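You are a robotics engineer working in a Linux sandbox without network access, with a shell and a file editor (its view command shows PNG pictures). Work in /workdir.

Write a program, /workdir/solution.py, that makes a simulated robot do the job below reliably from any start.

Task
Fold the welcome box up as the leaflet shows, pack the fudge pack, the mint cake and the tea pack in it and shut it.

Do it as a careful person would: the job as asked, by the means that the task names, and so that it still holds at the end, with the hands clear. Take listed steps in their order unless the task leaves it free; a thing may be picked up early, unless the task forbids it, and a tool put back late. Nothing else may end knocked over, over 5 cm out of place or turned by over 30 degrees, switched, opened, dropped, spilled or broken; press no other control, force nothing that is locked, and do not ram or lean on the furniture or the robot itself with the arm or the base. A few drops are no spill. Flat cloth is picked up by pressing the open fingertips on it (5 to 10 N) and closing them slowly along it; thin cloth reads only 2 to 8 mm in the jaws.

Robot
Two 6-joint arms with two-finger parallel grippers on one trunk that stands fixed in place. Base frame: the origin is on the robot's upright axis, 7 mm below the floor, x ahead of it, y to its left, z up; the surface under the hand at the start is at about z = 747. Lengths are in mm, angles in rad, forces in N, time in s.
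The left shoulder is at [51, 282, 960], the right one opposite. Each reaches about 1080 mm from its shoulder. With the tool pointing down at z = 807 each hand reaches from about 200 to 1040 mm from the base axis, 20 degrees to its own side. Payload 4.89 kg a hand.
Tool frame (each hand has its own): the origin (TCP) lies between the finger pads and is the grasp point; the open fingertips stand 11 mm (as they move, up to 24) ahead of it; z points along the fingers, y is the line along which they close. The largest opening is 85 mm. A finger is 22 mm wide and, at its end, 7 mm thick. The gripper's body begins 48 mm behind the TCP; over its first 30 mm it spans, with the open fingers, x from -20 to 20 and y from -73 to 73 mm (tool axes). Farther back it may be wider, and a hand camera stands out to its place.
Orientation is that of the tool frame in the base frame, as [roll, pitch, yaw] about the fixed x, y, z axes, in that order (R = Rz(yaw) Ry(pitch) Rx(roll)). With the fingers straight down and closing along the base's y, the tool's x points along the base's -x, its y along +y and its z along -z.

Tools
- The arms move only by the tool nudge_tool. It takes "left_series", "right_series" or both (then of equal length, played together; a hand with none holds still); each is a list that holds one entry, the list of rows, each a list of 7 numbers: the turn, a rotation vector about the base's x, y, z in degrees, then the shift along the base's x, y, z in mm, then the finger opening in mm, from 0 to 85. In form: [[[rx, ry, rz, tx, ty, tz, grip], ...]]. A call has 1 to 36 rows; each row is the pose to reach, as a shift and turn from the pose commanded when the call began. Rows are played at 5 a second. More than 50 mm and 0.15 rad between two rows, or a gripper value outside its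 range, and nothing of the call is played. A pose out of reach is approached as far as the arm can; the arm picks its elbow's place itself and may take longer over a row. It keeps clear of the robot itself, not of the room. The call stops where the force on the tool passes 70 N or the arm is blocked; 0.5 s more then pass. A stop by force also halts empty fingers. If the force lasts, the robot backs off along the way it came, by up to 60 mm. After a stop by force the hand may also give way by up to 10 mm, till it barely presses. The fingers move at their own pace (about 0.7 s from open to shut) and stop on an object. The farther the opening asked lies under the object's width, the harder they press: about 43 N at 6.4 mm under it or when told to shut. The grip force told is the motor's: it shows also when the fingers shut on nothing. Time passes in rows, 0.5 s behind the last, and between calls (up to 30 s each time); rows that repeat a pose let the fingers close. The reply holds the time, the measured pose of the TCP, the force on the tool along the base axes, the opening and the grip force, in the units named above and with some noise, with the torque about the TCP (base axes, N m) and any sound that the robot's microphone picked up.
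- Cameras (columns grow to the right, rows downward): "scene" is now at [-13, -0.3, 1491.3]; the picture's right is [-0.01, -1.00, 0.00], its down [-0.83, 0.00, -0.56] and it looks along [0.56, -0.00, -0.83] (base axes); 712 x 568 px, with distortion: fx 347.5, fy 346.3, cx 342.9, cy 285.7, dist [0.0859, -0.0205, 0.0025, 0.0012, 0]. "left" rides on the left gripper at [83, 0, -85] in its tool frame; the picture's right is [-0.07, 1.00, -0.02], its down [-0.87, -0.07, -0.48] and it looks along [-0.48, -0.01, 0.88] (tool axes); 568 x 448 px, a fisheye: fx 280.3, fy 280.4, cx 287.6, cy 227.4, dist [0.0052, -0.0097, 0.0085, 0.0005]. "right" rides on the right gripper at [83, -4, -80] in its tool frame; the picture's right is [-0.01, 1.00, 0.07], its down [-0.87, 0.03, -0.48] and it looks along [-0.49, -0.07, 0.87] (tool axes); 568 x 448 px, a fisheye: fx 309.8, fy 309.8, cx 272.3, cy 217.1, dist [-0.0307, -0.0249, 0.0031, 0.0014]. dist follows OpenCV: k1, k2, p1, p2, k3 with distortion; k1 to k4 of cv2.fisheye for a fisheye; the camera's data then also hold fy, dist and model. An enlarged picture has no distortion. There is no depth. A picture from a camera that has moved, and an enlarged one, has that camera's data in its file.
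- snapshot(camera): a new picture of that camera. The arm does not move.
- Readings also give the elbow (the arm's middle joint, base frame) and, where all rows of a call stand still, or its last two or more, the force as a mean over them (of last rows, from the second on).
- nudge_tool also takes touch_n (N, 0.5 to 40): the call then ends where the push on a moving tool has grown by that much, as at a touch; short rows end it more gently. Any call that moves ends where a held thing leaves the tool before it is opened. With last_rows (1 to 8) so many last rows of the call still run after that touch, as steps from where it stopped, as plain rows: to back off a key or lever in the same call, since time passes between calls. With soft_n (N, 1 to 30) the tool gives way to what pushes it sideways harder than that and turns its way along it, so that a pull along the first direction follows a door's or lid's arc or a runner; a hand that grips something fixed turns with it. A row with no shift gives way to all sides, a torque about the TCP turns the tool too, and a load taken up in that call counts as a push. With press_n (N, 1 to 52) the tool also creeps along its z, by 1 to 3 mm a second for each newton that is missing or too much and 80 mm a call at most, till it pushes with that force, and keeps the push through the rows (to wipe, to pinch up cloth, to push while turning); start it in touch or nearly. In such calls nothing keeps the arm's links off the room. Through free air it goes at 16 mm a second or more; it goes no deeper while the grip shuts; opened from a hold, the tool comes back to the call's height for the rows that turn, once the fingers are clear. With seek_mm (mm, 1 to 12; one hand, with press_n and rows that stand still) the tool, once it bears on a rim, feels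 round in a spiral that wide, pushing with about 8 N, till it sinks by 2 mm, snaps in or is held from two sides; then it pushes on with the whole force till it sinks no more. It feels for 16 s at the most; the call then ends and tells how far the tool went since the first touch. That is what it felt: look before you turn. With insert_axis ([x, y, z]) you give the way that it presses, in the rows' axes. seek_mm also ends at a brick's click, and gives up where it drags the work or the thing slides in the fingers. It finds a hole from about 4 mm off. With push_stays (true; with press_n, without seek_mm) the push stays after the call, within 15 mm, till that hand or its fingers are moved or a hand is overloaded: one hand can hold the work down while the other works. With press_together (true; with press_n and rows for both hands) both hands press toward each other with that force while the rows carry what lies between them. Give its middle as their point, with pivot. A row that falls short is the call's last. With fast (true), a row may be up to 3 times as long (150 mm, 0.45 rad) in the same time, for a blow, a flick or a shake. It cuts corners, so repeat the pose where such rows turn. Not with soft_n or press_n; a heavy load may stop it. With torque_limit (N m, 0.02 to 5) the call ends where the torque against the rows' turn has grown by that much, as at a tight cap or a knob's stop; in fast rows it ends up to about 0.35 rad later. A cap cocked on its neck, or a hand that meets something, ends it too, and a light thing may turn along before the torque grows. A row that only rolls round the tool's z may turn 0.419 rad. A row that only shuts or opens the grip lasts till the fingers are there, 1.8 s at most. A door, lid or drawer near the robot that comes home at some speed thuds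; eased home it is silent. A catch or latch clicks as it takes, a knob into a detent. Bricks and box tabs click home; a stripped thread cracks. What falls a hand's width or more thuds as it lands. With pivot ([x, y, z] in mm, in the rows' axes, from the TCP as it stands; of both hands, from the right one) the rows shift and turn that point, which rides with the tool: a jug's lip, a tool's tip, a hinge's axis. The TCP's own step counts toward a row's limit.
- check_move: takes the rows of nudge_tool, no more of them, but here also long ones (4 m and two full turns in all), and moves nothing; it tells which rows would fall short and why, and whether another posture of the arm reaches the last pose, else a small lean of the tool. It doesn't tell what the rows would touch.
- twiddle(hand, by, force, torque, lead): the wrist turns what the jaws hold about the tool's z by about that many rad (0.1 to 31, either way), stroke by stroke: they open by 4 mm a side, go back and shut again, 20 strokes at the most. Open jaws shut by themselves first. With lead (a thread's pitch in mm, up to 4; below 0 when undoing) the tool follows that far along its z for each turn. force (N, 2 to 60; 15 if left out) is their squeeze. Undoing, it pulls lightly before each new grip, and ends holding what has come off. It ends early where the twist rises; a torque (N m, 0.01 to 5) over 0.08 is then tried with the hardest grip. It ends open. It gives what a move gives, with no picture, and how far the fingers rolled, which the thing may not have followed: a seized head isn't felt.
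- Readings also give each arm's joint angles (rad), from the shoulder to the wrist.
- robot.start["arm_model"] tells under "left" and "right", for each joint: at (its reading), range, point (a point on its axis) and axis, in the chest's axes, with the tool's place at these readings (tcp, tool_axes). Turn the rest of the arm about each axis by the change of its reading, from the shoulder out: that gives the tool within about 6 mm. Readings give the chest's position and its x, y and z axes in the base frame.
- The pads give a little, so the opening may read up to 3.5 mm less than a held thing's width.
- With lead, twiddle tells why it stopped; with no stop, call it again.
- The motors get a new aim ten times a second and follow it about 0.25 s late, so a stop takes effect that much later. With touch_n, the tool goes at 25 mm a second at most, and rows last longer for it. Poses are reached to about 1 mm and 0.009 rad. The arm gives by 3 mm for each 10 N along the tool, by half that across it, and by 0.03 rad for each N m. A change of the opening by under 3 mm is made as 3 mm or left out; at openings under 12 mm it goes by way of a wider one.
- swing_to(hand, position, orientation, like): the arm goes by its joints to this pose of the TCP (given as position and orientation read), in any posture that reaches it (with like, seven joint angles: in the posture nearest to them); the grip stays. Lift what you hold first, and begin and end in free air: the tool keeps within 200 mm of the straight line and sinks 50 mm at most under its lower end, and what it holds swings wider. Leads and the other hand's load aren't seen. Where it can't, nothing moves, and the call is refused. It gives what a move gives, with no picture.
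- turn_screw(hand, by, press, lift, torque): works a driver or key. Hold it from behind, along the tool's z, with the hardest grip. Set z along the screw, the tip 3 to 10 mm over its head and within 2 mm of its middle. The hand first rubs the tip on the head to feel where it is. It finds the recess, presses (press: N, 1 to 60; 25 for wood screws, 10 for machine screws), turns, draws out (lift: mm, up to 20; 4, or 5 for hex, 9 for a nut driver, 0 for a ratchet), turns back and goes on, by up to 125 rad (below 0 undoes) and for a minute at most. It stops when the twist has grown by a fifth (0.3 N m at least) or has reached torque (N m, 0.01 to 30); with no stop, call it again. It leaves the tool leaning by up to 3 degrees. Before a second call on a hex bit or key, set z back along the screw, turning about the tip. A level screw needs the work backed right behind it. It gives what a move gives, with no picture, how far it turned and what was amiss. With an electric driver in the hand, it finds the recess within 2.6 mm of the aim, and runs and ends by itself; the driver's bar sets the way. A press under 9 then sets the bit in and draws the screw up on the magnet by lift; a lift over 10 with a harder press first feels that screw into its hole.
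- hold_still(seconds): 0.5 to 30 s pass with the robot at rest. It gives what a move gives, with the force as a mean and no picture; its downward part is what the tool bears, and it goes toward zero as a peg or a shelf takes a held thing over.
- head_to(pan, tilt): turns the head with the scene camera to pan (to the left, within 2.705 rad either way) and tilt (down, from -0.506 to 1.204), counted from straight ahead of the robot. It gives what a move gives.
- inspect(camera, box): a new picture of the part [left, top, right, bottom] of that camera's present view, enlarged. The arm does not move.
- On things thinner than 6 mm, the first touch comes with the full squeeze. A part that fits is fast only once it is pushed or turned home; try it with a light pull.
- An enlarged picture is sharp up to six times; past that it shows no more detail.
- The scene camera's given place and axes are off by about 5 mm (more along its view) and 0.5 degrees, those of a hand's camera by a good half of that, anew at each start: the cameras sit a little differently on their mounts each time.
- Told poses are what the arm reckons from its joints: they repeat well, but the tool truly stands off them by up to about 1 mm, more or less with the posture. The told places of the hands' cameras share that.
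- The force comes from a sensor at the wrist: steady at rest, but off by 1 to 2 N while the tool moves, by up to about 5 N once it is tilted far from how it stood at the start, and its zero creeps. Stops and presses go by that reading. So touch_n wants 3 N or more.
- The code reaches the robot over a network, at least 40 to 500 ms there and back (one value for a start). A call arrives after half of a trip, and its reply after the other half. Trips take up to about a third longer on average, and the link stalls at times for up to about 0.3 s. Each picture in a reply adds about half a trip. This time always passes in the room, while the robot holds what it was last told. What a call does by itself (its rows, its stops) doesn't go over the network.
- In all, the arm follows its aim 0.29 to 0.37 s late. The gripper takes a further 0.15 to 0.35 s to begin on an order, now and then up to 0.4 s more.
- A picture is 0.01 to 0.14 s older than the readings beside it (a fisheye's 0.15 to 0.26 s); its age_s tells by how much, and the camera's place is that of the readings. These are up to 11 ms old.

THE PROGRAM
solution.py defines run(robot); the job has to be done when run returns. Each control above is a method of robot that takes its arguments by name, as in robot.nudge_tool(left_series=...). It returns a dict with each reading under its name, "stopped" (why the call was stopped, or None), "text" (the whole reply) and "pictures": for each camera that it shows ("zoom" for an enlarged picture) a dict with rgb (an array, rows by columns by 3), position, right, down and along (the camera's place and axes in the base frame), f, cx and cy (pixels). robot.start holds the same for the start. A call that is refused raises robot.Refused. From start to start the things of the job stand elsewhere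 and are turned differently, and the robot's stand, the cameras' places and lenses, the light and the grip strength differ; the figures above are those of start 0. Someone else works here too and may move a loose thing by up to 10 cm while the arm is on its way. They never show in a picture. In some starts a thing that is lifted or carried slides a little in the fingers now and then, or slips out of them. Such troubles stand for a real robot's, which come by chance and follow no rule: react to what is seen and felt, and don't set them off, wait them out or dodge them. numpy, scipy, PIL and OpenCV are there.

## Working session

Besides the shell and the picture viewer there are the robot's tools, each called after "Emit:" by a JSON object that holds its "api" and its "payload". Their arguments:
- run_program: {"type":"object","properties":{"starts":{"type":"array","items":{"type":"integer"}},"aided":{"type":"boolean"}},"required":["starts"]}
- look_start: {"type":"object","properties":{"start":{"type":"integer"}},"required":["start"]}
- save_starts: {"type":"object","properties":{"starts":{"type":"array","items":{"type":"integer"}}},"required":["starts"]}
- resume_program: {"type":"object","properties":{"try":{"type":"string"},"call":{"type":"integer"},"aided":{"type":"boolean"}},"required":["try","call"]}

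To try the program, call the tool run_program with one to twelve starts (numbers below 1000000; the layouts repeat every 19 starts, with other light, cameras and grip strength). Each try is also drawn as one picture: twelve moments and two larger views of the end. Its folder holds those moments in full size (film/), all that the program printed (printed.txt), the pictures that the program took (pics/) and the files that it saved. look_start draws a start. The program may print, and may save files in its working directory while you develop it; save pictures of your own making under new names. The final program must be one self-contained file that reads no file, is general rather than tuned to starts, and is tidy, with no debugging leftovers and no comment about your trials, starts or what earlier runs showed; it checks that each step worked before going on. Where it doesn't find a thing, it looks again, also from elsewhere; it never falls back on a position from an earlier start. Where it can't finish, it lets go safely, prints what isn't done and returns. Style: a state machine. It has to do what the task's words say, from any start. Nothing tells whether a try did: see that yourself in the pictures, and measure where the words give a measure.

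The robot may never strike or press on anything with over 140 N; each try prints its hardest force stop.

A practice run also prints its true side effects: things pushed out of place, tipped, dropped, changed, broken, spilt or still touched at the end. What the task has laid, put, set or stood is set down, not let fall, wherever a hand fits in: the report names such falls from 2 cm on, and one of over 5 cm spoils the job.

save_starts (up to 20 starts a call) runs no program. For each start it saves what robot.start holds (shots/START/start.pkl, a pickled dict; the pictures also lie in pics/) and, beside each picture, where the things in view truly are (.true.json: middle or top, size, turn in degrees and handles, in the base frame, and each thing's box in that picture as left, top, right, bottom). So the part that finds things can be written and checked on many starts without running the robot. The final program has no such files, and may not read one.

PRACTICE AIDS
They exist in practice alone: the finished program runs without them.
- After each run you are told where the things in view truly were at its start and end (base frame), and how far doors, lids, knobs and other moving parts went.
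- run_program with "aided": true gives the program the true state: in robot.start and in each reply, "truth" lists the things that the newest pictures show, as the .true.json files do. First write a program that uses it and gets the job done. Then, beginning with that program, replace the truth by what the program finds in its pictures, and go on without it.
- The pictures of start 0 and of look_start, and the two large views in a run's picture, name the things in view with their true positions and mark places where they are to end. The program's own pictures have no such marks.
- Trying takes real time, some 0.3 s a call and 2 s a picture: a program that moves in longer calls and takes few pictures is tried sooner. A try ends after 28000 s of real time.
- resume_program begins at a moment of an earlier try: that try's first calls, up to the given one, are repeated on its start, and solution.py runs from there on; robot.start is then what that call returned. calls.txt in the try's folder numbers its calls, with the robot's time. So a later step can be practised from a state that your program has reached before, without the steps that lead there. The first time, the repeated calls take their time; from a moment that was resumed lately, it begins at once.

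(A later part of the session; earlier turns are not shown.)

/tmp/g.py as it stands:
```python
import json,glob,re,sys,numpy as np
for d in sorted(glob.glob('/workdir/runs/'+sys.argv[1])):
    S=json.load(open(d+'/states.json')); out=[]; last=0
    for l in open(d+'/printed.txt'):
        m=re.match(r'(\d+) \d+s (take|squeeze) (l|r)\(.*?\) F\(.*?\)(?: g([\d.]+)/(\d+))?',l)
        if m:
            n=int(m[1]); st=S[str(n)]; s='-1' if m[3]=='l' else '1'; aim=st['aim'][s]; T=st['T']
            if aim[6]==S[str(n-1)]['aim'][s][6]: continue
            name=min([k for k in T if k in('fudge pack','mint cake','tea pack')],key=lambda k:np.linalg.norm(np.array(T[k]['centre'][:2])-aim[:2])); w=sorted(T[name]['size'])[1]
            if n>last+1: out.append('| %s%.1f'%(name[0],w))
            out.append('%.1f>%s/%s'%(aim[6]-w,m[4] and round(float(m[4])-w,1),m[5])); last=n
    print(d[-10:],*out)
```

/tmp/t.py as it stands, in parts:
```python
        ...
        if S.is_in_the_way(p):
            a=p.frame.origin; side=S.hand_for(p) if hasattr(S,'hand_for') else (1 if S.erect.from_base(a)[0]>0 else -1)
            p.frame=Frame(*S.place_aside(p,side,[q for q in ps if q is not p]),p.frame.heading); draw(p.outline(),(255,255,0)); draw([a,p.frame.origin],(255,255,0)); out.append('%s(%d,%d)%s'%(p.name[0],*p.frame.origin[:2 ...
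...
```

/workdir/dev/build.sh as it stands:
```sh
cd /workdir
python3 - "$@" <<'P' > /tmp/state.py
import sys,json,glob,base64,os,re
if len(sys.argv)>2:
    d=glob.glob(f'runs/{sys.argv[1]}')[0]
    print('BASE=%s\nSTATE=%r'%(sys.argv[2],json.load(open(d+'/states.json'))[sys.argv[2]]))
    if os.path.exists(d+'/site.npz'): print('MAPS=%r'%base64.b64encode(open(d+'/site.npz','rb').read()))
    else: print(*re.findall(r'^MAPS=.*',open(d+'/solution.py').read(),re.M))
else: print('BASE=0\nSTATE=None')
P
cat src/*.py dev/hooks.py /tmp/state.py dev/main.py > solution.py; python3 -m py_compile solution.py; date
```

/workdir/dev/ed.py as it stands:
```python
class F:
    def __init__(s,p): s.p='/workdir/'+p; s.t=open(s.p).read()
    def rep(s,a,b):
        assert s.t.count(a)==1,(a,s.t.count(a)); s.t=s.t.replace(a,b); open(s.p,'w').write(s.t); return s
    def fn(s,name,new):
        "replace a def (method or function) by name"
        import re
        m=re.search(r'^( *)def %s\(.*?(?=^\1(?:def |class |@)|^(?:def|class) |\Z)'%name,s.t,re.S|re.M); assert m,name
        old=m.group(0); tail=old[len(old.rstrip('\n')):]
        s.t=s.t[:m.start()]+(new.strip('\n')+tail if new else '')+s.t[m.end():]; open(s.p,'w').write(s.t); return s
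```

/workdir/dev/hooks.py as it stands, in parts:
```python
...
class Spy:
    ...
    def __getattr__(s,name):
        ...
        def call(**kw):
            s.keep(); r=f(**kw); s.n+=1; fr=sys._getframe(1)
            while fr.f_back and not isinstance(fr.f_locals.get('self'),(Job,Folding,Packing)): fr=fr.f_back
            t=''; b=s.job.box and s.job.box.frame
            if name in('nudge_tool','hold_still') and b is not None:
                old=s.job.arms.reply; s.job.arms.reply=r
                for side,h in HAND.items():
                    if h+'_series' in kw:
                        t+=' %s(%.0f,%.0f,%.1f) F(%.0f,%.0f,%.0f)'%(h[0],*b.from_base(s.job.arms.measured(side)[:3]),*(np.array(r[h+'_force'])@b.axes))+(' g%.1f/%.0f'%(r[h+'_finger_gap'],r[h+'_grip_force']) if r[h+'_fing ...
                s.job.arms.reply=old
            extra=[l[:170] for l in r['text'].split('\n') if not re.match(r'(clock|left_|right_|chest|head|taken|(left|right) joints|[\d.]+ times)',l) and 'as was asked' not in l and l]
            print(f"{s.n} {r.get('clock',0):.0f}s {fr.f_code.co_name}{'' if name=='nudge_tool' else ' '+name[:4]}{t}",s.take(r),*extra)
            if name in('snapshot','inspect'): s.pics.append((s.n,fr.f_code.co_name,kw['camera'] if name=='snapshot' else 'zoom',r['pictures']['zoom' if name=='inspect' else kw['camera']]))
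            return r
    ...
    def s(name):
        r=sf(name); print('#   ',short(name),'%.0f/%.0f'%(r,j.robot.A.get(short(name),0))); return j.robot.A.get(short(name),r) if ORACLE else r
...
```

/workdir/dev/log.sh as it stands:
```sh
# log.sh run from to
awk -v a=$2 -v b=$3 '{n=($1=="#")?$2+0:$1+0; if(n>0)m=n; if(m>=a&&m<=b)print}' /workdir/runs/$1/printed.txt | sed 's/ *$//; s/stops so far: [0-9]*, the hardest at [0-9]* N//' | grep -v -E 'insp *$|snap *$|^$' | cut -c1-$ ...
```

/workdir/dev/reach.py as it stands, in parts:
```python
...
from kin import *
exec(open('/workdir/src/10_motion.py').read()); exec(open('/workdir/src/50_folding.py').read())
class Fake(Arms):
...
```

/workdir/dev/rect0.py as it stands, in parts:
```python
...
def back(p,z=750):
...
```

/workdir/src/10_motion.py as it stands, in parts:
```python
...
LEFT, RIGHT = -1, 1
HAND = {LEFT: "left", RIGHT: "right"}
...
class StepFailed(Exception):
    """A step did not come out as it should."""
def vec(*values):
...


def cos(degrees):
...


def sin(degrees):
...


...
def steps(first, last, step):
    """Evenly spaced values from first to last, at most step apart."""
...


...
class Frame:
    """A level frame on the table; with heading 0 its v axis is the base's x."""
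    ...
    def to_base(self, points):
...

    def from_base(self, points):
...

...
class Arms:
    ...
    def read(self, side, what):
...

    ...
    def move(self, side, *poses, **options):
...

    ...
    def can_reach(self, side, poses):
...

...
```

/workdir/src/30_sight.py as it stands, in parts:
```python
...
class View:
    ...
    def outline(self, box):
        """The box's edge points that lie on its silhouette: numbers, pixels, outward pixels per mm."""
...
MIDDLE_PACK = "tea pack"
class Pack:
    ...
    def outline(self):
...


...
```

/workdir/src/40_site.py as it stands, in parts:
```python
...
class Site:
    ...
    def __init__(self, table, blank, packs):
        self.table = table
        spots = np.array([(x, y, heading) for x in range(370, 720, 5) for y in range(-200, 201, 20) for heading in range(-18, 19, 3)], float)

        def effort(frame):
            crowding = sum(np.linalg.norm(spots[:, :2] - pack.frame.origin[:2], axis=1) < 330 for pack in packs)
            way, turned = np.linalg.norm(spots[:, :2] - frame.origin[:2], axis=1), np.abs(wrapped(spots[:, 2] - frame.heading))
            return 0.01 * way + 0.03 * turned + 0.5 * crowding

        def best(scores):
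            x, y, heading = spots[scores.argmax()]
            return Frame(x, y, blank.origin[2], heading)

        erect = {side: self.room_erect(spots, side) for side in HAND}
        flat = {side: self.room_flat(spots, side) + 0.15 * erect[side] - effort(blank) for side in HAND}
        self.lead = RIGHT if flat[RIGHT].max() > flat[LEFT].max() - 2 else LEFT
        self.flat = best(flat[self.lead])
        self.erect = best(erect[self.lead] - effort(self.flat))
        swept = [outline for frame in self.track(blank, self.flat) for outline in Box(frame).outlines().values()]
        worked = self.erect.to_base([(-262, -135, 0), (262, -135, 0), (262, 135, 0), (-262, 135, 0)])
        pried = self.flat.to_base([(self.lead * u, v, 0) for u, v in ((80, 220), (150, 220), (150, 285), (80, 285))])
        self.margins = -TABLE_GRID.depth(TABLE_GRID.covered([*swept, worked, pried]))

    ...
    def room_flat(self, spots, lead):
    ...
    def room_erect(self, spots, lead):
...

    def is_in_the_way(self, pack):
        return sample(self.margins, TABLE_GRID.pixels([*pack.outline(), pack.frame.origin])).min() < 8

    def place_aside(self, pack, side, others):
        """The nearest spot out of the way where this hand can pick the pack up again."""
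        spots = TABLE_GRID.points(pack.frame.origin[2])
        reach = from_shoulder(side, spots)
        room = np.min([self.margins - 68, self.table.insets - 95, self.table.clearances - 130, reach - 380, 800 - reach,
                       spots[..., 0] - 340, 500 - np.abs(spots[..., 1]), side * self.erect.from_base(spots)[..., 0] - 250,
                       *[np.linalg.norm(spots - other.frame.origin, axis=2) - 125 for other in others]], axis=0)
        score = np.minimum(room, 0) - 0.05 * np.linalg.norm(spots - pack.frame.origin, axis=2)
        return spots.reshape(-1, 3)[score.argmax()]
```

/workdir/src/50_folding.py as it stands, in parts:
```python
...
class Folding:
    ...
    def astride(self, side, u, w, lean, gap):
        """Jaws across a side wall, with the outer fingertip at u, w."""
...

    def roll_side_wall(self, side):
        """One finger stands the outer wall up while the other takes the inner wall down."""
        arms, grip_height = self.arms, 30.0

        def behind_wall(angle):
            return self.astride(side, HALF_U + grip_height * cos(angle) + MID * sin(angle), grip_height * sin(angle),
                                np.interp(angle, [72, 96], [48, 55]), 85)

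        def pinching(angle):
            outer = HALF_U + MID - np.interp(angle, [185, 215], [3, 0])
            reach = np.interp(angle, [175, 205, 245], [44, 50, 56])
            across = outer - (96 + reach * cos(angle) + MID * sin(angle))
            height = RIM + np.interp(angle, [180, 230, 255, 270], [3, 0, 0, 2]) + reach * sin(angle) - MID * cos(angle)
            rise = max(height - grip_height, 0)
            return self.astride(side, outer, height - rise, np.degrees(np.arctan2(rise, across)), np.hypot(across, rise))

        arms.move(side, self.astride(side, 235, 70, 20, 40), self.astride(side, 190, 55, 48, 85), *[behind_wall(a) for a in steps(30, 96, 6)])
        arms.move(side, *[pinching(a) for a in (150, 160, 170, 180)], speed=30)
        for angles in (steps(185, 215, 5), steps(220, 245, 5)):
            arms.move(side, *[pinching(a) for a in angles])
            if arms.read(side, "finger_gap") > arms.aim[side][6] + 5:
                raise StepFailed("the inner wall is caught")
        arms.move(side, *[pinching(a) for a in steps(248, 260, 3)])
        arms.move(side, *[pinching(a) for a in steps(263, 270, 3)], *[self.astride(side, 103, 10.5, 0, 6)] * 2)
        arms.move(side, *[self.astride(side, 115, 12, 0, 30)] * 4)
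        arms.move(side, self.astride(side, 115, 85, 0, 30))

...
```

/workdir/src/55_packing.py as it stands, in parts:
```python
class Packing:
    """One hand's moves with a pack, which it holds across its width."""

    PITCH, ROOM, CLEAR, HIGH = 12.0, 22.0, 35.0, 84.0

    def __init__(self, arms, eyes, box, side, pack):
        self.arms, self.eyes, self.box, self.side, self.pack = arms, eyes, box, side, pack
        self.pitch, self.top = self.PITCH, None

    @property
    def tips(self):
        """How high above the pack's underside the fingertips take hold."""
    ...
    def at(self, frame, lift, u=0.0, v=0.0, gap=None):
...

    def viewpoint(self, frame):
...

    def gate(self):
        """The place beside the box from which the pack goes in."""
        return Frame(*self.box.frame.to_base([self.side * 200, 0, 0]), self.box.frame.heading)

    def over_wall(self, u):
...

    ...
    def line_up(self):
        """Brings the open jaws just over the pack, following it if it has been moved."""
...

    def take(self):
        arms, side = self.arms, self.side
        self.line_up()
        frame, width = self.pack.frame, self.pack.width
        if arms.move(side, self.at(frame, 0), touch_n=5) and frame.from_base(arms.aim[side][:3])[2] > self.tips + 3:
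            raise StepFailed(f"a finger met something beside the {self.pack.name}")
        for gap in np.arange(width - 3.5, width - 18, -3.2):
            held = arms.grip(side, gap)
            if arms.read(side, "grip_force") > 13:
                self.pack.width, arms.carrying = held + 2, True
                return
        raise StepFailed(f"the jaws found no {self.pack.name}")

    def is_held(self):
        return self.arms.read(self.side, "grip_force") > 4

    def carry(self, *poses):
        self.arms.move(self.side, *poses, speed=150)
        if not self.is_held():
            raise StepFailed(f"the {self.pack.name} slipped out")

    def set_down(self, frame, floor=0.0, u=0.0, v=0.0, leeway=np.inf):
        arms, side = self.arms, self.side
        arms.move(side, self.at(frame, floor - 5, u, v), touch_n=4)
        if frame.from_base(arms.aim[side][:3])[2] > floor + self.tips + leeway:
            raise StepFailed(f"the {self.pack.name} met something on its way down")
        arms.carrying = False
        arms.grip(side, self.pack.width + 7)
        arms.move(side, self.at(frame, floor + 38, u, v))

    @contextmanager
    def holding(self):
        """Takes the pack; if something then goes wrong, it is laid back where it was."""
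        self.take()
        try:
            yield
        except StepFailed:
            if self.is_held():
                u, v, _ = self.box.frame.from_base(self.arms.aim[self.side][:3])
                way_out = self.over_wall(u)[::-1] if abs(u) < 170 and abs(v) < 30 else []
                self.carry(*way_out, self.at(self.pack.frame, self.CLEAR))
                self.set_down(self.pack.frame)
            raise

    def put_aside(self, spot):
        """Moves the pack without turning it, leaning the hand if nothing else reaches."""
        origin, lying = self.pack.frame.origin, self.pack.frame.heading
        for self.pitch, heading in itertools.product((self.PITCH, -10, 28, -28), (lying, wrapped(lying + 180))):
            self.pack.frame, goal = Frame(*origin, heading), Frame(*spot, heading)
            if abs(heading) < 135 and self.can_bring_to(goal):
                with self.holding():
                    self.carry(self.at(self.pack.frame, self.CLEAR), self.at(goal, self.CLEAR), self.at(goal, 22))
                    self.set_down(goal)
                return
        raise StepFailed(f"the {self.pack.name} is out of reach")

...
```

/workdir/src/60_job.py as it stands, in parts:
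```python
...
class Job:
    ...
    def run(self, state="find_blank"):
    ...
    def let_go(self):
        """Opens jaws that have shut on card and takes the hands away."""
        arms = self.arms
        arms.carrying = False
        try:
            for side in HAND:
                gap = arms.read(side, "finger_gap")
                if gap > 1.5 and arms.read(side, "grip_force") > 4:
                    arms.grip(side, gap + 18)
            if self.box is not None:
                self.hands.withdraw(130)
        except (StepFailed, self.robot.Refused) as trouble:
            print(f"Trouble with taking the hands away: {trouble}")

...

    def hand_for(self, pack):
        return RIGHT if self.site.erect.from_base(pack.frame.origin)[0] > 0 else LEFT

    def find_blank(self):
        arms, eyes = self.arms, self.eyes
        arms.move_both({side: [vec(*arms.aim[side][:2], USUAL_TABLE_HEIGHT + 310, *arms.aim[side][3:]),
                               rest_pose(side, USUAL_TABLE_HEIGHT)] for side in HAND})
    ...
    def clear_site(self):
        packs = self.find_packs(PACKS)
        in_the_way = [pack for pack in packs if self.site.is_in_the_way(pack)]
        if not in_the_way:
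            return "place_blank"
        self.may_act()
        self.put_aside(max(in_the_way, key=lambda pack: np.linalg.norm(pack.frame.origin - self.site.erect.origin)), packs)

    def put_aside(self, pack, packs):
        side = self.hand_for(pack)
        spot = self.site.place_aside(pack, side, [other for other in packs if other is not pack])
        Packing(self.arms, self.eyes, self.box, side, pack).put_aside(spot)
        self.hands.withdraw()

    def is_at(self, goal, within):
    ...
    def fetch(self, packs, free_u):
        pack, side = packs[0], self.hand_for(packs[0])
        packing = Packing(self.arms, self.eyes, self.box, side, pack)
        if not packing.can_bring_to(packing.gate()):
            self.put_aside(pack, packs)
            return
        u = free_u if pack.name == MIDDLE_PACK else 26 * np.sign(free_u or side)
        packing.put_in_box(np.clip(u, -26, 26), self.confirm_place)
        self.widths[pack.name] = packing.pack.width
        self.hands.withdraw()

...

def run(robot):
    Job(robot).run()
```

View /tmp/a.png

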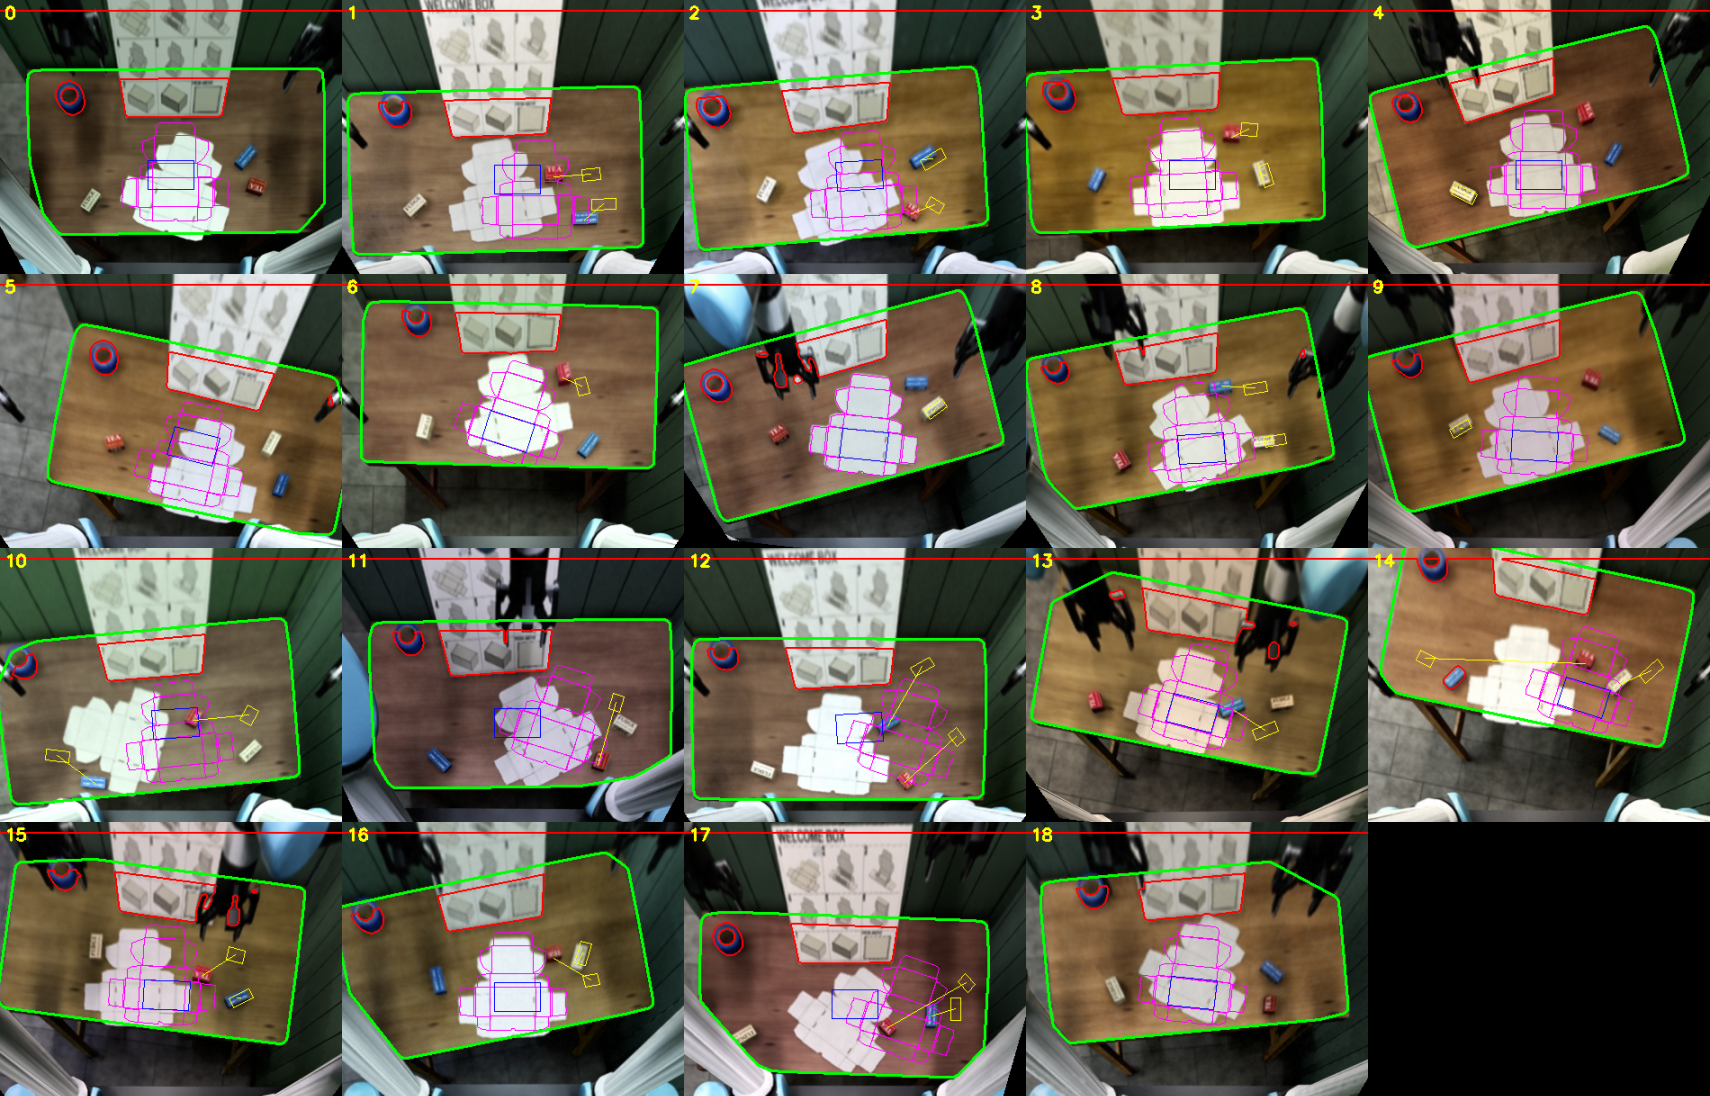

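```bash
cd /workdir && python3 - <<'P'
exec(open('dev/ed.py').read())
f=F('src/40_site.py')
f.rep('''            crowding = sum(np.linalg.norm(spots[:, :2] - pack.frame.origin[:2], axis=1) < 330 for pack in packs)
''','')
f.rep('''            return 0.01 * way + 0.03 * turned + 0.5 * crowding
''','''            return 0.01 * way + 0.02 * turned + 0.025 * np.abs(spots[:, 2])

        def crowding(*oblongs):
            count = 0
            for pack in packs:
                (x, y), heading = np.moveaxis(pack.outline()[:, :2] - spots[:, None, :2], -1, 0), spots[:, 2:]
                u, v = x * sin(heading) - y * cos(heading), x * cos(heading) + y * sin(heading)
                count += np.any([(np.abs(u) < half) & (v > -145) & (v < end) for half, end in oblongs], axis=(0, 2))
            return 0.8 * count

        def worth(room):
            return np.minimum(room, 0.2 * room)
''')
f.rep('''{side: self.room_erect(spots, side) for side in HAND}''','''{side: worth(self.room_erect(spots, side)) for side in HAND}''')
f.rep('''self.room_flat(spots, side) + 0.15 * erect[side] - effort(blank) for side in HAND}''','''worth(self.room_flat(spots, side)) + 0.5 * np.maximum(erect[side], -1) - effort(blank) - crowding((250, 140), (165, 320))
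                for side in HAND}''')
f.rep("flat[LEFT].max() - 2","flat[LEFT].max() - 1")
f.rep("best(erect[self.lead] - effort(self.flat))","best(erect[self.lead] - effort(self.flat) - crowding((275, 148)))")
f.rep('''    def is_in_the_way(self, pack):''','''    def hand_for(self, pack):
        """The hand on the pack's side of the box; for a pack in line with the box, the nearer one."""
        u = self.erect.from_base(pack.frame.origin)[0]
        return RIGHT if (u if abs(u) > 150 else -pack.frame.origin[1]) > 0 else LEFT

    def is_in_the_way(self, pack):''')
f.rep("self.margins - 68, self.table.insets - 95,","self.margins - 76, self.table.insets - 100,")
f.rep("500 - np.abs(spots[..., 1])","560 - np.abs(spots[..., 1])")
f.rep("800 - reach","830 - reach")
f=F('src/60_job.py')
f.fn('hand_for','')
f.t=f.t.replace('self.hand_for','self.site.hand_for'); f.rep('def run(robot)','def run(robot)')
f.rep("in_the_way = [pack for pack in packs if self.site.is_in_the_way(pack)]","in_the_way = [pack for pack in packs if self.site.is_in_the_way(pack) and self.tries[f\"{pack.name} aside\"] < 2]")
f.rep('''put_aside(spot)
''','''put_aside(spot)
        self.tries[f"{pack.name} aside"] += 1
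''')
f=F('src/55_packing.py')
f.rep("PITCH, ROOM, CLEAR, HIGH = 12.0, 22.0, 35.0, 84.0","PITCH, ROOM, CLEAR, HIGH, GATE_U = 12.0, 22.0, 35.0, 84.0, 275.0\n    GRIP_N = 6.0")
f.rep('''"""The place beside the box from which the pack goes in."""''','''"""The place from which the pack goes in, so far out that the turning hand clears the lid's wing."""''')
f.rep("self.side * 200, 0, 0","self.side * self.GATE_U, 0, 0")
f.fn('can_bring_to','''
    def way_to(self, goal):
        """From the pack's place to just over the goal; to the gate, it leads round the wing."""
        frame, start = self.box.frame, self.pack.frame
        (u, v, _), (goal_u, goal_v, _) = frame.from_base([start.origin, goal.origin])
        behind = v > goal_v + 100 and abs(u) < abs(goal_u) and self.box.folds["back"] > 45
        corner = [Frame(*frame.to_base([goal_u, v - 40, 0]), start.heading)] if behind else []
        return [self.at(place, self.CLEAR) for place in (start, *corner, goal)]

    def can_bring_to(self, goal):
        """Tries the way with some slack toward the robot, which the arm must not come too near."""
        frame = self.pack.frame
        way = [self.viewpoint(frame), self.at(frame, 50), self.at(frame, 0), *self.way_to(goal), self.at(goal, 0)]
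        return all(self.arms.can_reach(self.side, [pose + vec(slack, 0, 0, 0, 0, 0, 0) for pose in way]) for slack in (-10, 8))
''')
f.rep('"""Tries the way with some slack toward the robot, which the arm must not come too near."""','"""Whether the arm reaches all of the way, with some slack."""')
f.fn('take','''
    def take(self):
        arms, side = self.arms, self.side
        self.line_up()
        frame = self.pack.frame
        if arms.move(side, self.at(frame, 0), touch_n=5) and frame.from_base(arms.aim[side][:3])[2] > self.tips + 3:
            raise StepFailed(f"a finger met something beside the {self.pack.name}")
        self.squeeze()

    def squeeze(self):
        """Packs dent easily, so the jaws close in small steps, each from a little way back."""
        arms, side = self.arms, self.side
        gap = self.pack.width + (2.5 if self.pack.name == MIDDLE_PACK else 0.0)
        while gap > self.pack.width - 16:
            arms.move(side, *[vec(*arms.aim[side][:6], gap + back) for back in [3.3] * 3 + [0] * 6])
            force = arms.read(side, "grip_force")
            if force > self.GRIP_N:
                self.pack.width, arms.carrying = arms.read(side, "finger_gap") + 1, True
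                return
            gap -= np.interp(force, [1, 5], [1.6, 0.8])
        raise StepFailed(f"the jaws found no {self.pack.name}")
''')
f.rep('"grip_force") > 4','"grip_force") > 2')
f.rep("self.at(frame, floor - 5, u, v), touch_n=4","self.at(frame, floor - 3, u, v), touch_n=3.5")
f.rep("self.pack.width + 7","self.pack.width + 8")
f.rep('''                way_out = self.over_wall(u)[::-1] if abs(u) < 170 and abs(v) < 30 else []
                self.carry(*way_out, self.at(self.pack.frame, self.CLEAR))''','''                way_out = self.over_wall(u)[::-1] if abs(u) < 170 and abs(v) < 30 else []
                self.carry(*way_out, *self.way_to(goal)[::-1])''')
f.rep("def holding(self):","def holding(self, goal):")
f.rep('''                with self.holding():
                    self.carry(self.at(self.pack.frame, self.CLEAR), self.at(goal, self.CLEAR), self.at(goal, 22))''','''                with self.holding(goal):
                    self.carry(*self.way_to(goal), self.at(goal, 22))''')
f.rep('''        with self.holding():
            self.carry(self.at(self.pack.frame, self.CLEAR), self.at(self.gate(), self.CLEAR))''','''        with self.holding(self.gate()):
            self.carry(*self.way_to(self.gate()))''')
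P
python3 /tmp/t.py $(seq 0 18); sh dev/log.sh 062_start1 225 266 150 | grep -E "^#|pry|lift_side|crease|roll_side_wall"
```

```text
0 [432 -20 -17] 1 [460 -20   0] [10.] [570   0   0] [10.]
1 [414  41  10] -1 [390  80   0] [10.] [550   0   0] [5.1] t(578,-336)
2 [414  36  20] 1 [445  40 -12] [8.1] [570  40   3] [6.2] t(422,-300)
3 [461  43   3] 1 [500  40   3] [10.] [560  40   0] [6.]
4 [523 -11   9] 1 [545   0   0] [10.] [570 -20   0] [10.]
5 [ 386 -141  -11] 1 [ 440 -140    0] [10.] [580 -80  -9] [9.9]
6 [674 -28  10] 1 [645 -40 -12] [10.] [645 -20 -15] [10.] t(858,-336)
7 [586 -38  -6] 1 [585 -40   0] [10.] [585 -40  -3] [10.]
8 [552 -28  31] 1 [555   0   6] [9.5] [570   0   0] [10.] m(854,-252) f(602,-336)
9 [565  33  17] 1 [585  20  -3] [10.] [585  20  -3] [10.] f(662,356)
10 [482 159  75] -1 [425 160   0] [10.] [565  40   3] [8.3] m(426,524) t(606,-296)
11 [ 456 -163   27] 1 [ 455 -100   12] [10.] [570 -20   0] [10.]
12 [384  83  -5] -1 [385  80  -3] [9.2] [540  40   0] [2.1] m(562,-300)
13 [585  86 -16] 1 [595  20  -6] [10.] [595  20  -6] [10.] m(530,-316)
14 [685  76  -7] 1 [ 690 -160  -18] [9.3] [ 690 -160  -18] [9.3] f(814,-468) t(594,-484)
15 [563 146  -1] 1 [580  40  -3] [10.] [575  40   0] [8.3] t(694,-300)
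16 [516   3   2] 1 [560  20   3] [9.6] [580   0 -12] [9.]
17 [413  79 -36] -1 [385 160   0] [10.] [540  40   0] [2.1] t(610,-300)
18 [619  16 -25] 1 [585  20  -3] [10.] [585  20  -3] [10.]
# 228 roll_sides 0.3s err(0.6,-0.3,0.1) -0.5 a0.97 B91/88 lid-7/-3 Rinner92/95
234 611s pry_side_wall l(-251,-1,10.1) F(1,-0,-0)
237 616s pry_side_wall l(-244,-1,0.1) F(-15,-3,3)
238 621s pry_side_wall l(-214,-1,54.8) F(-7,-4,7) Linner=52 Lrim=9
239 624s pry_side_wall hold
240 626s pry_side_wall l(-251,-0,23.9) F(0,-0,0) Linner=26 Lrim=1
241 627s lift_side_wall l(-239,-1,1.9) F(-0,0,-0)
242 634s lift_side_wall l(-112,-1,110.1) F(-1,0,1) Linner=50 Louter=64 Lrim=11
243 636s lift_side_wall l(-233,-1,38.7) F(0,-0,0) Linner=27 Louter=29 Lrim=1
244 640s crease_rim l(-117,-0,59.0) F(-2,0,0) Louter=88
245 645s crease_rim l(-97,-0,65.4) F(-0,-2,18) Lrim=90
246 650s crease_rim hold Lrim=92
247 652s crease_rim l(-216,-0,69.9) F(0,-0,-1) Louter=46 Lrim=53
248 659s roll_side_wall l(-78,-1,65.4) F(-3,2,0) LFe=90 Louter=90
249 661s roll_side_wall l(-77,-1,49.8) F(-3,1,-2) Linner=28 Lrim=60
250 664s roll_side_wall l(-78,0,32.8) F(-0,-1,1) Linner=39 Lrim=85
251 667s roll_side_wall l(-88,0,13.4) F(1,-1,1) Linner=55 Lrim=99 stopped in row 6 (left hand): the held thing left the tool; the commanded pose is no
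252 668s roll_side_wall r(31,-4,5.4) F(3,-4,30)
253 670s roll_side_wall l(-88,-1,14.9) F(0,-1,-1)
254 673s roll_side_wall l(-92,-0,14.5) F(4,-2,5) g25.5/13 Linner=65 Lrim=96
255 675s roll_side_wall l(-97,-0,14.9) F(7,-1,7) g16.4/17 Linner=98 Lrim=74
256 678s roll_side_wall l(-100,-1,13.2) F(0,-1,-0) Linner=102 Lrim=72
257 680s roll_side_wall l(-99,-1,85.8) F(-0,-0,-1)
# 265 roll_sides 0.4s err(-1.1,0.3,0.1) -0.3 a0.89 B91/88 lid-6/-3 Louter50/52 Linner30/60 Rinner92/95
```

```bash
cd /workdir && sh dev/log.sh 062_start1 257 297 150 | grep -v approach; grep -h -A6 "roll_side_wall .(-\?[0-9]*,-\?[0-9]*,8[0-9]\." runs/06[12]*/printed.txt | grep -E "bear_down" | awk 'NR%2==0' | cut -d' ' -f4- | cut -c1-80 | sed 's/ *$//' | paste - -
```

```text
257 680s roll_side_wall l(-99,-1,85.8) F(-0,-0,-1)
258 682s seat_rim l(-99,-1,81.1) F(-0,-0,-0)
259 684s bear_down l(-99,-0,67.7) F(-0,-1,1)
260 685s bear_down r(30,-4,5.5) F(2,-5,30)
261 686s bear_down l(-99,-0,66.9) F(-2,-3,17)
262 690s seat_rim hold
263 692s seat_rim l(-99,-1,79.5) F(0,-0,-1)
264 696s withdraw l(-423,-128,299.6) F(0,-0,-1) r(378,-134,298.8) F(-1,-0,0) Linner=60 Louter=52 Lrim=55
# 265 roll_sides 0.4s err(-1.1,0.3,0.1) -0.3 a0.89 B91/88 lid-6/-3 Louter50/52 Linner30/60 Rinner92/95
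Trouble with rolling the side walls over: the box was moved
269 709s withdraw l(-422,-130,299.7) F(-0,-1,-1) r(377,-133,299.1) F(-1,-0,-1)
# 270 roll_sides 0.4s err(-1.1,0.4,0.1) -0.3 a0.89 B91/88 lid-6/-3 Louter50/52 Linner30/60 Rinner92/95
274 720s bear_down r(30,-4,5.8) F(-0,-0,2)
275 722s bear_down r(30,-4,5.3) F(1,-6,26)
276 726s crease_rim l(-117,-1,59.3) F(-2,-0,-1) Louter=90
277 731s crease_rim l(-96,-0,66.8) F(2,-7,20) Linner=72 Louter=53 Lrim=48
278 736s crease_rim hold LBe=91
279 738s crease_rim l(-216,-1,70.2) F(0,-1,-1) Linner=60 Louter=51 Lrim=50
280 745s roll_side_wall l(-79,-0,65.7) F(-6,-2,-1) Louter=90
281 747s roll_side_wall l(-78,0,49.6) F(-3,0,-2)
282 749s roll_side_wall l(-79,-1,34.1) F(-2,-1,-0) Linner=63 Lrim=62
283 752s roll_side_wall l(-88,-1,15.4) F(-1,-1,-0) Linner=78 Lrim=76 stopped in row 6 (left hand): the held thing left the tool; the commanded pose is
284 754s roll_side_wall r(31,-4,5.5) F(3,-4,29)
285 755s roll_side_wall l(-88,-0,15.3) F(-1,-2,0)
286 757s roll_side_wall l(-95,1,12.2) F(0,-1,4) g21.3/3 Linner=87 Lrim=81
287 759s roll_side_wall l(-100,1,12.1) F(-0,-1,3) g10.4/9 Linner=110 Lrim=69
288 761s roll_side_wall l(-100,1,12.2) F(0,-1,-0) Linner=102 Lrim=78
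289 763s roll_side_wall l(-100,1,85.1) F(-0,-1,-1)
290 764s seat_rim l(-99,-0,79.9) F(-0,-0,0)
291 766s bear_down l(-99,-0,66.6) F(-0,-1,0) Linner=98 Lrim=81 heard: click, click
292 767s bear_down r(30,-4,5.4) F(4,-5,29)
293 769s bear_down l(-98,0,66.1) F(-0,-3,15) Linner=94 Lrim=85
294 772s seat_rim hold
295 774s seat_rim l(-99,0,80.5) F(0,-1,-1)
296 778s withdraw l(-422,-128,300.2) F(0,-1,-0) r(377,-132,298.5) F(-1,-0,-1)
# 297 roll_sides 0.4s err(0.8,-0.6,0.1) -0.1 a0.97 B93/88 lid-8/-3 Linner92/94 Rinner92/95
# 297 fill_box 0.2s err(0.4,-0.2,0.1) -0.0 a0.97 B90/88 Linner92/94 Rinner92/95
l(-31,-4,5.2) F(-5,-6,31)	l(-99,0,66.3) F(0,0,0) Linner=95 Lrim=84 w@532,-1,741,0,t0 heard: click, click
l(-98,0,65.6) F(-0,-3,16)	l(-31,-4,5.4) F(-1,-4,29)
l(-99,1,67.0) F(0,0,1) Linner=97 Lrim=82 heard: click, click	l(-98,1,66.0) F(0,-2,17) Linner=94 Lrim=86
l(-30,-4,5.5) F(-2,-5,31)	l(-99,-0,66.9) F(0,-0,1)
l(-98,0,66.1) F(0,-3,17) Linner=93 Lrim=86	l(-31,-4,5.0) F(-5,-3,27)
l(-98,-0,66.4) F(0,0,1) Linner=94 Lrim=85	l(-98,-1,65.9) F(-0,-5,16) Linner=93 Lrim=86
l(-31,-3,5.2) F(-3,-3,29)	l(-98,0,66.9) F(-1,-0,2)
l(-98,-0,65.9) F(1,-5,16) F=89 Linner=94 Lrim=85	l(-31,-4,4.9) F(-5,-6,29)
r(99,-0,66.9) F(-0,1,2) Rinner=97 Rrim=82 heard: click, click	r(99,-1,66.3) F(-1,-5,17)
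r(30,-4,5.5) F(2,-5,30)	l(-99,-0,66.6) F(-0,-1,0) Linner=98 Lrim=81 heard: click, click
l(-98,0,66.1) F(-0,-3,15) Linner=94 Lrim=85	l(-31,-4,5.4) F(-5,-3,27)
l(-99,-0,66.8) F(0,0,1) Linner=96 Lrim=83 heard: click, click	l(-98,-1,66.2) F(-1,-3,16) B=89
l(-31,-4,5.2) F(-3,-5,28)	l(-99,0,66.7) F(0,2,2) F=89 Linner=98 Lrim=82 heard: click, click
l(-98,-0,66.0) F(-1,-3,17) Linner=95 Lrim=84	l(-31,-4,5.3) F(-1,-3,29)
l(-99,0,66.6) F(1,-0,1) Linner=97 Lrim=82 heard: click, click	l(-98,-0,66.0) F(1,-5,16) Linner=94 Lrim=85
r(99,-0,69.1) F(0,1,-0) B=85 Rinner=98 Rrim=81 heard: click, click	r(98,-0,67.8) F(1,-2,13) B=88 F=67
```

```bash
cd /workdir && grep -h -B3 -E "roll_side_wall .\(-?[0-9]*,-?[0-9]*,8[0-9]\." runs/06[12]*/printed.txt | grep -v -E "^--|,8[0-9]\.[0-9]\)" | cut -d' ' -f4- | sed 's/ *$//; s/[LR]inner=/i/; s/[LR]rim=/r/; s/stopped.*/STOP/; s/heard: click, click/CLICK/' | cut -c1-60 | paste - - -
```

```text
r(92,-0,13.7) F(-7,-0,6) g24.7/11 RFe=90 i70 r93	r(100,0,14.1) F(-0,0,7) g9.1/15 i109 r71	r(100,-0,12.2) F(-1,0,0) i99 r80 CLICK
l(-92,1,13.8) F(8,-1,5) g25.2/12 LFe=90 i68 r94	l(-99,1,14.1) F(2,-2,7) g9.1/14 i108 r72	l(-100,0,12.2) F(0,0,-0) i100 r79
r(92,0,13.1) F(-8,-2,6) g24.4/13 RFe=90 i72 r91	r(99,1,13.0) F(-3,1,5) g9.1/8 i106 r74	r(100,0,12.1) F(0,-1,0) i99 r80
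l(-92,0,13.9) F(6,-1,9) g25.2/14 i68 r94	l(-100,0,13.7) F(-0,-0,10) g10.9/11 i109 r69	l(-100,-0,11.7) F(-0,1,0) i101 r79
r(92,-1,13.7) F(-5,-3,6) g23.5/11 i75 r89	r(99,-0,13.5) F(-1,-3,8) g9.7/9 i105 r75	r(100,-0,12.0) F(0,-1,-0) i99 r80 w@519,24,739,3,t0
l(-92,-0,14.3) F(7,-2,10) g24.0/10 i74 r90	l(-97,0,14.7) F(9,-2,12) g15.2/14 i102 r72	l(-100,0,11.9) F(1,-1,1) i99 r80 CLICK
r(92,-0,13.0) F(-6,0,6) g23.7/11 i76 r88	r(99,-0,13.1) F(-4,1,7) g9.3/15 i109 r71	r(101,0,11.6) F(0,1,0) i100 r79
l(-93,0,14.1) F(5,-1,6) g23.1/11 i76 r89	l(-100,0,13.3) F(1,-1,6) g9.6/7 i103 r78	l(-99,-0,12.4) F(-0,-0,0) i99 r80 CLICK
r(92,-0,14.0) F(-4,-1,8) g22.3/16 i79 r87	r(99,-0,13.7) F(-3,-1,5) g9.1/30 i109 r72	r(100,0,13.0) F(-0,-0,-1) i101 r78
l(-93,-0,14.9) F(1,-2,11) g22.8/18 LFe=90 i76 r88	l(-100,-0,14.0) F(-1,-0,8) g9.1/19 i101 r79	l(-100,-0,12.0) F(-0,-0,0) i99
r(92,-0,14.2) F(-4,0,7) g26.0/12 i65 r97	r(96,-0,14.7) F(-7,-0,10) g17.7/18 i95 r76	r(100,-1,12.7) F(-1,0,-0) i102 r72
r(93,-1,10.7) F(-5,-2,2) i87 r81	r(99,-0,11.1) F(-4,-3,3) g9.1/10 i109 Router=90 r71	r(101,-0,11.6) F(-1,0,-0) i102 r77
l(-92,-0,14.5) F(4,-2,5) g25.5/13 i65 r96	l(-97,-0,14.9) F(7,-1,7) g16.4/17 i98 r74	l(-100,-1,13.2) F(0,-1,-0) i102 r72
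l(-95,1,12.2) F(0,-1,4) g21.3/3 i87 r81	l(-100,1,12.1) F(-0,-1,3) g10.4/9 i110 r69	l(-100,1,12.2) F(0,-1,-0) i102 r78
r(93,1,14.3) F(-6,0,10) g24.0/14 RFe=90 i72 r91	r(100,1,14.6) F(-0,-0,11) g9.3/15 i108 r72	r(100,0,12.5) F(1,-1,1) i100 r79
l(-92,-1,12.8) F(8,-2,5) g23.7/13 i76 r89	l(-99,-0,13.1) F(2,-2,7) g9.3/14 i109 r72	l(-100,-1,11.3) F(-1,-0,-0) i101 r78
r(93,-0,13.1) F(-4,-3,7) g24.5/16 i73 r91	r(100,-1,13.0) F(1,-3,10) g9.2/16 i109 r72	r(100,-0,11.7) F(-0,1,1) i101 r78
l(-91,-0,12.7) F(10,1,8) g23.9/16 i75 r89	l(-98,-0,12.7) F(3,1,8) g9.2/13 i108 r73	l(-100,-0,10.6) F(-1,1,0) i101 r78
r(92,-0,13.2) F(-5,-2,6) g23.1/10 i77 r88	r(99,-0,13.2) F(-3,-1,8) g9.2/12 i109 r71	r(100,-1,11.5) F(1,-1,-1) i101 r79
l(-93,0,13.2) F(6,-0,6) g23.5/11 LFe=90 i76 r89	l(-100,0,13.5) F(1,-1,6) g9.2/16 i108 r72	l(-100,-0,12.9) F(1,-1,0) i100 r79
r(95,1,9.4) F(-0,-0,-0)	r(101,1,9.7) F(-1,0,-1)	r(101,0,11.4) F(-0,0,-1)
r(94,0,10.7) F(0,0,-1)	r(98,-1,10.9) F(-7,0,-0) g9.6/22 i110	r(101,-0,12.5) F(-1,-1,-0) i108
```

```bash
cd /workdir && python3 - <<'P'
exec(open('dev/ed.py').read())
f=F('src/50_folding.py')
f.rep('''        arms.move(side, *[pinching(a) for a in steps(263, 270, 3)], *[self.astride(side, 103, 10.5, 0, 6)] * 2)
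''','''        pinched, eased = self.astride(side, 103, 10.5, 0, 6), self.astride(side, 101, 17.5, 0, 0)
        arms.move(side, *[pinching(a) for a in steps(263, 270, 3)], pinched, pinched)
        for _ in range(3):
            if arms.read(side, "finger_gap") > 11.5:
                arms.move(side, *[eased] * 4, *[pinched] * 3)
''')
f=F('dev/hooks.py')
f.rep("            print(f\"{s.n}","            if not(name=='check_move' and 'every row' in r['text']): print(f\"{s.n}")
P
cat > dev/sum.sh <<'E'
# sum.sh run: outcome and troubles of each start
for d in /workdir/runs/$1_start*; do echo "== ${d##*start} $(grep '# site' $d/printed.txt | tr -s ' ' | cut -c7-)"; awk '/^[0-9]+ /{n=$1} /^(Trouble|Not done|The box|Traceback|[A-Za-z]*Error)/{sub(/Trouble with /,""); if($0!=p)print " ",n,substr($0,1,150); p=$0}' $d/printed.txt; done
E
cp /tmp/g.py dev/grips.py; cp /tmp/t.py dev/sites.py; sh dev/build.sh
```

```text
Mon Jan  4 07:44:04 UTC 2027
```

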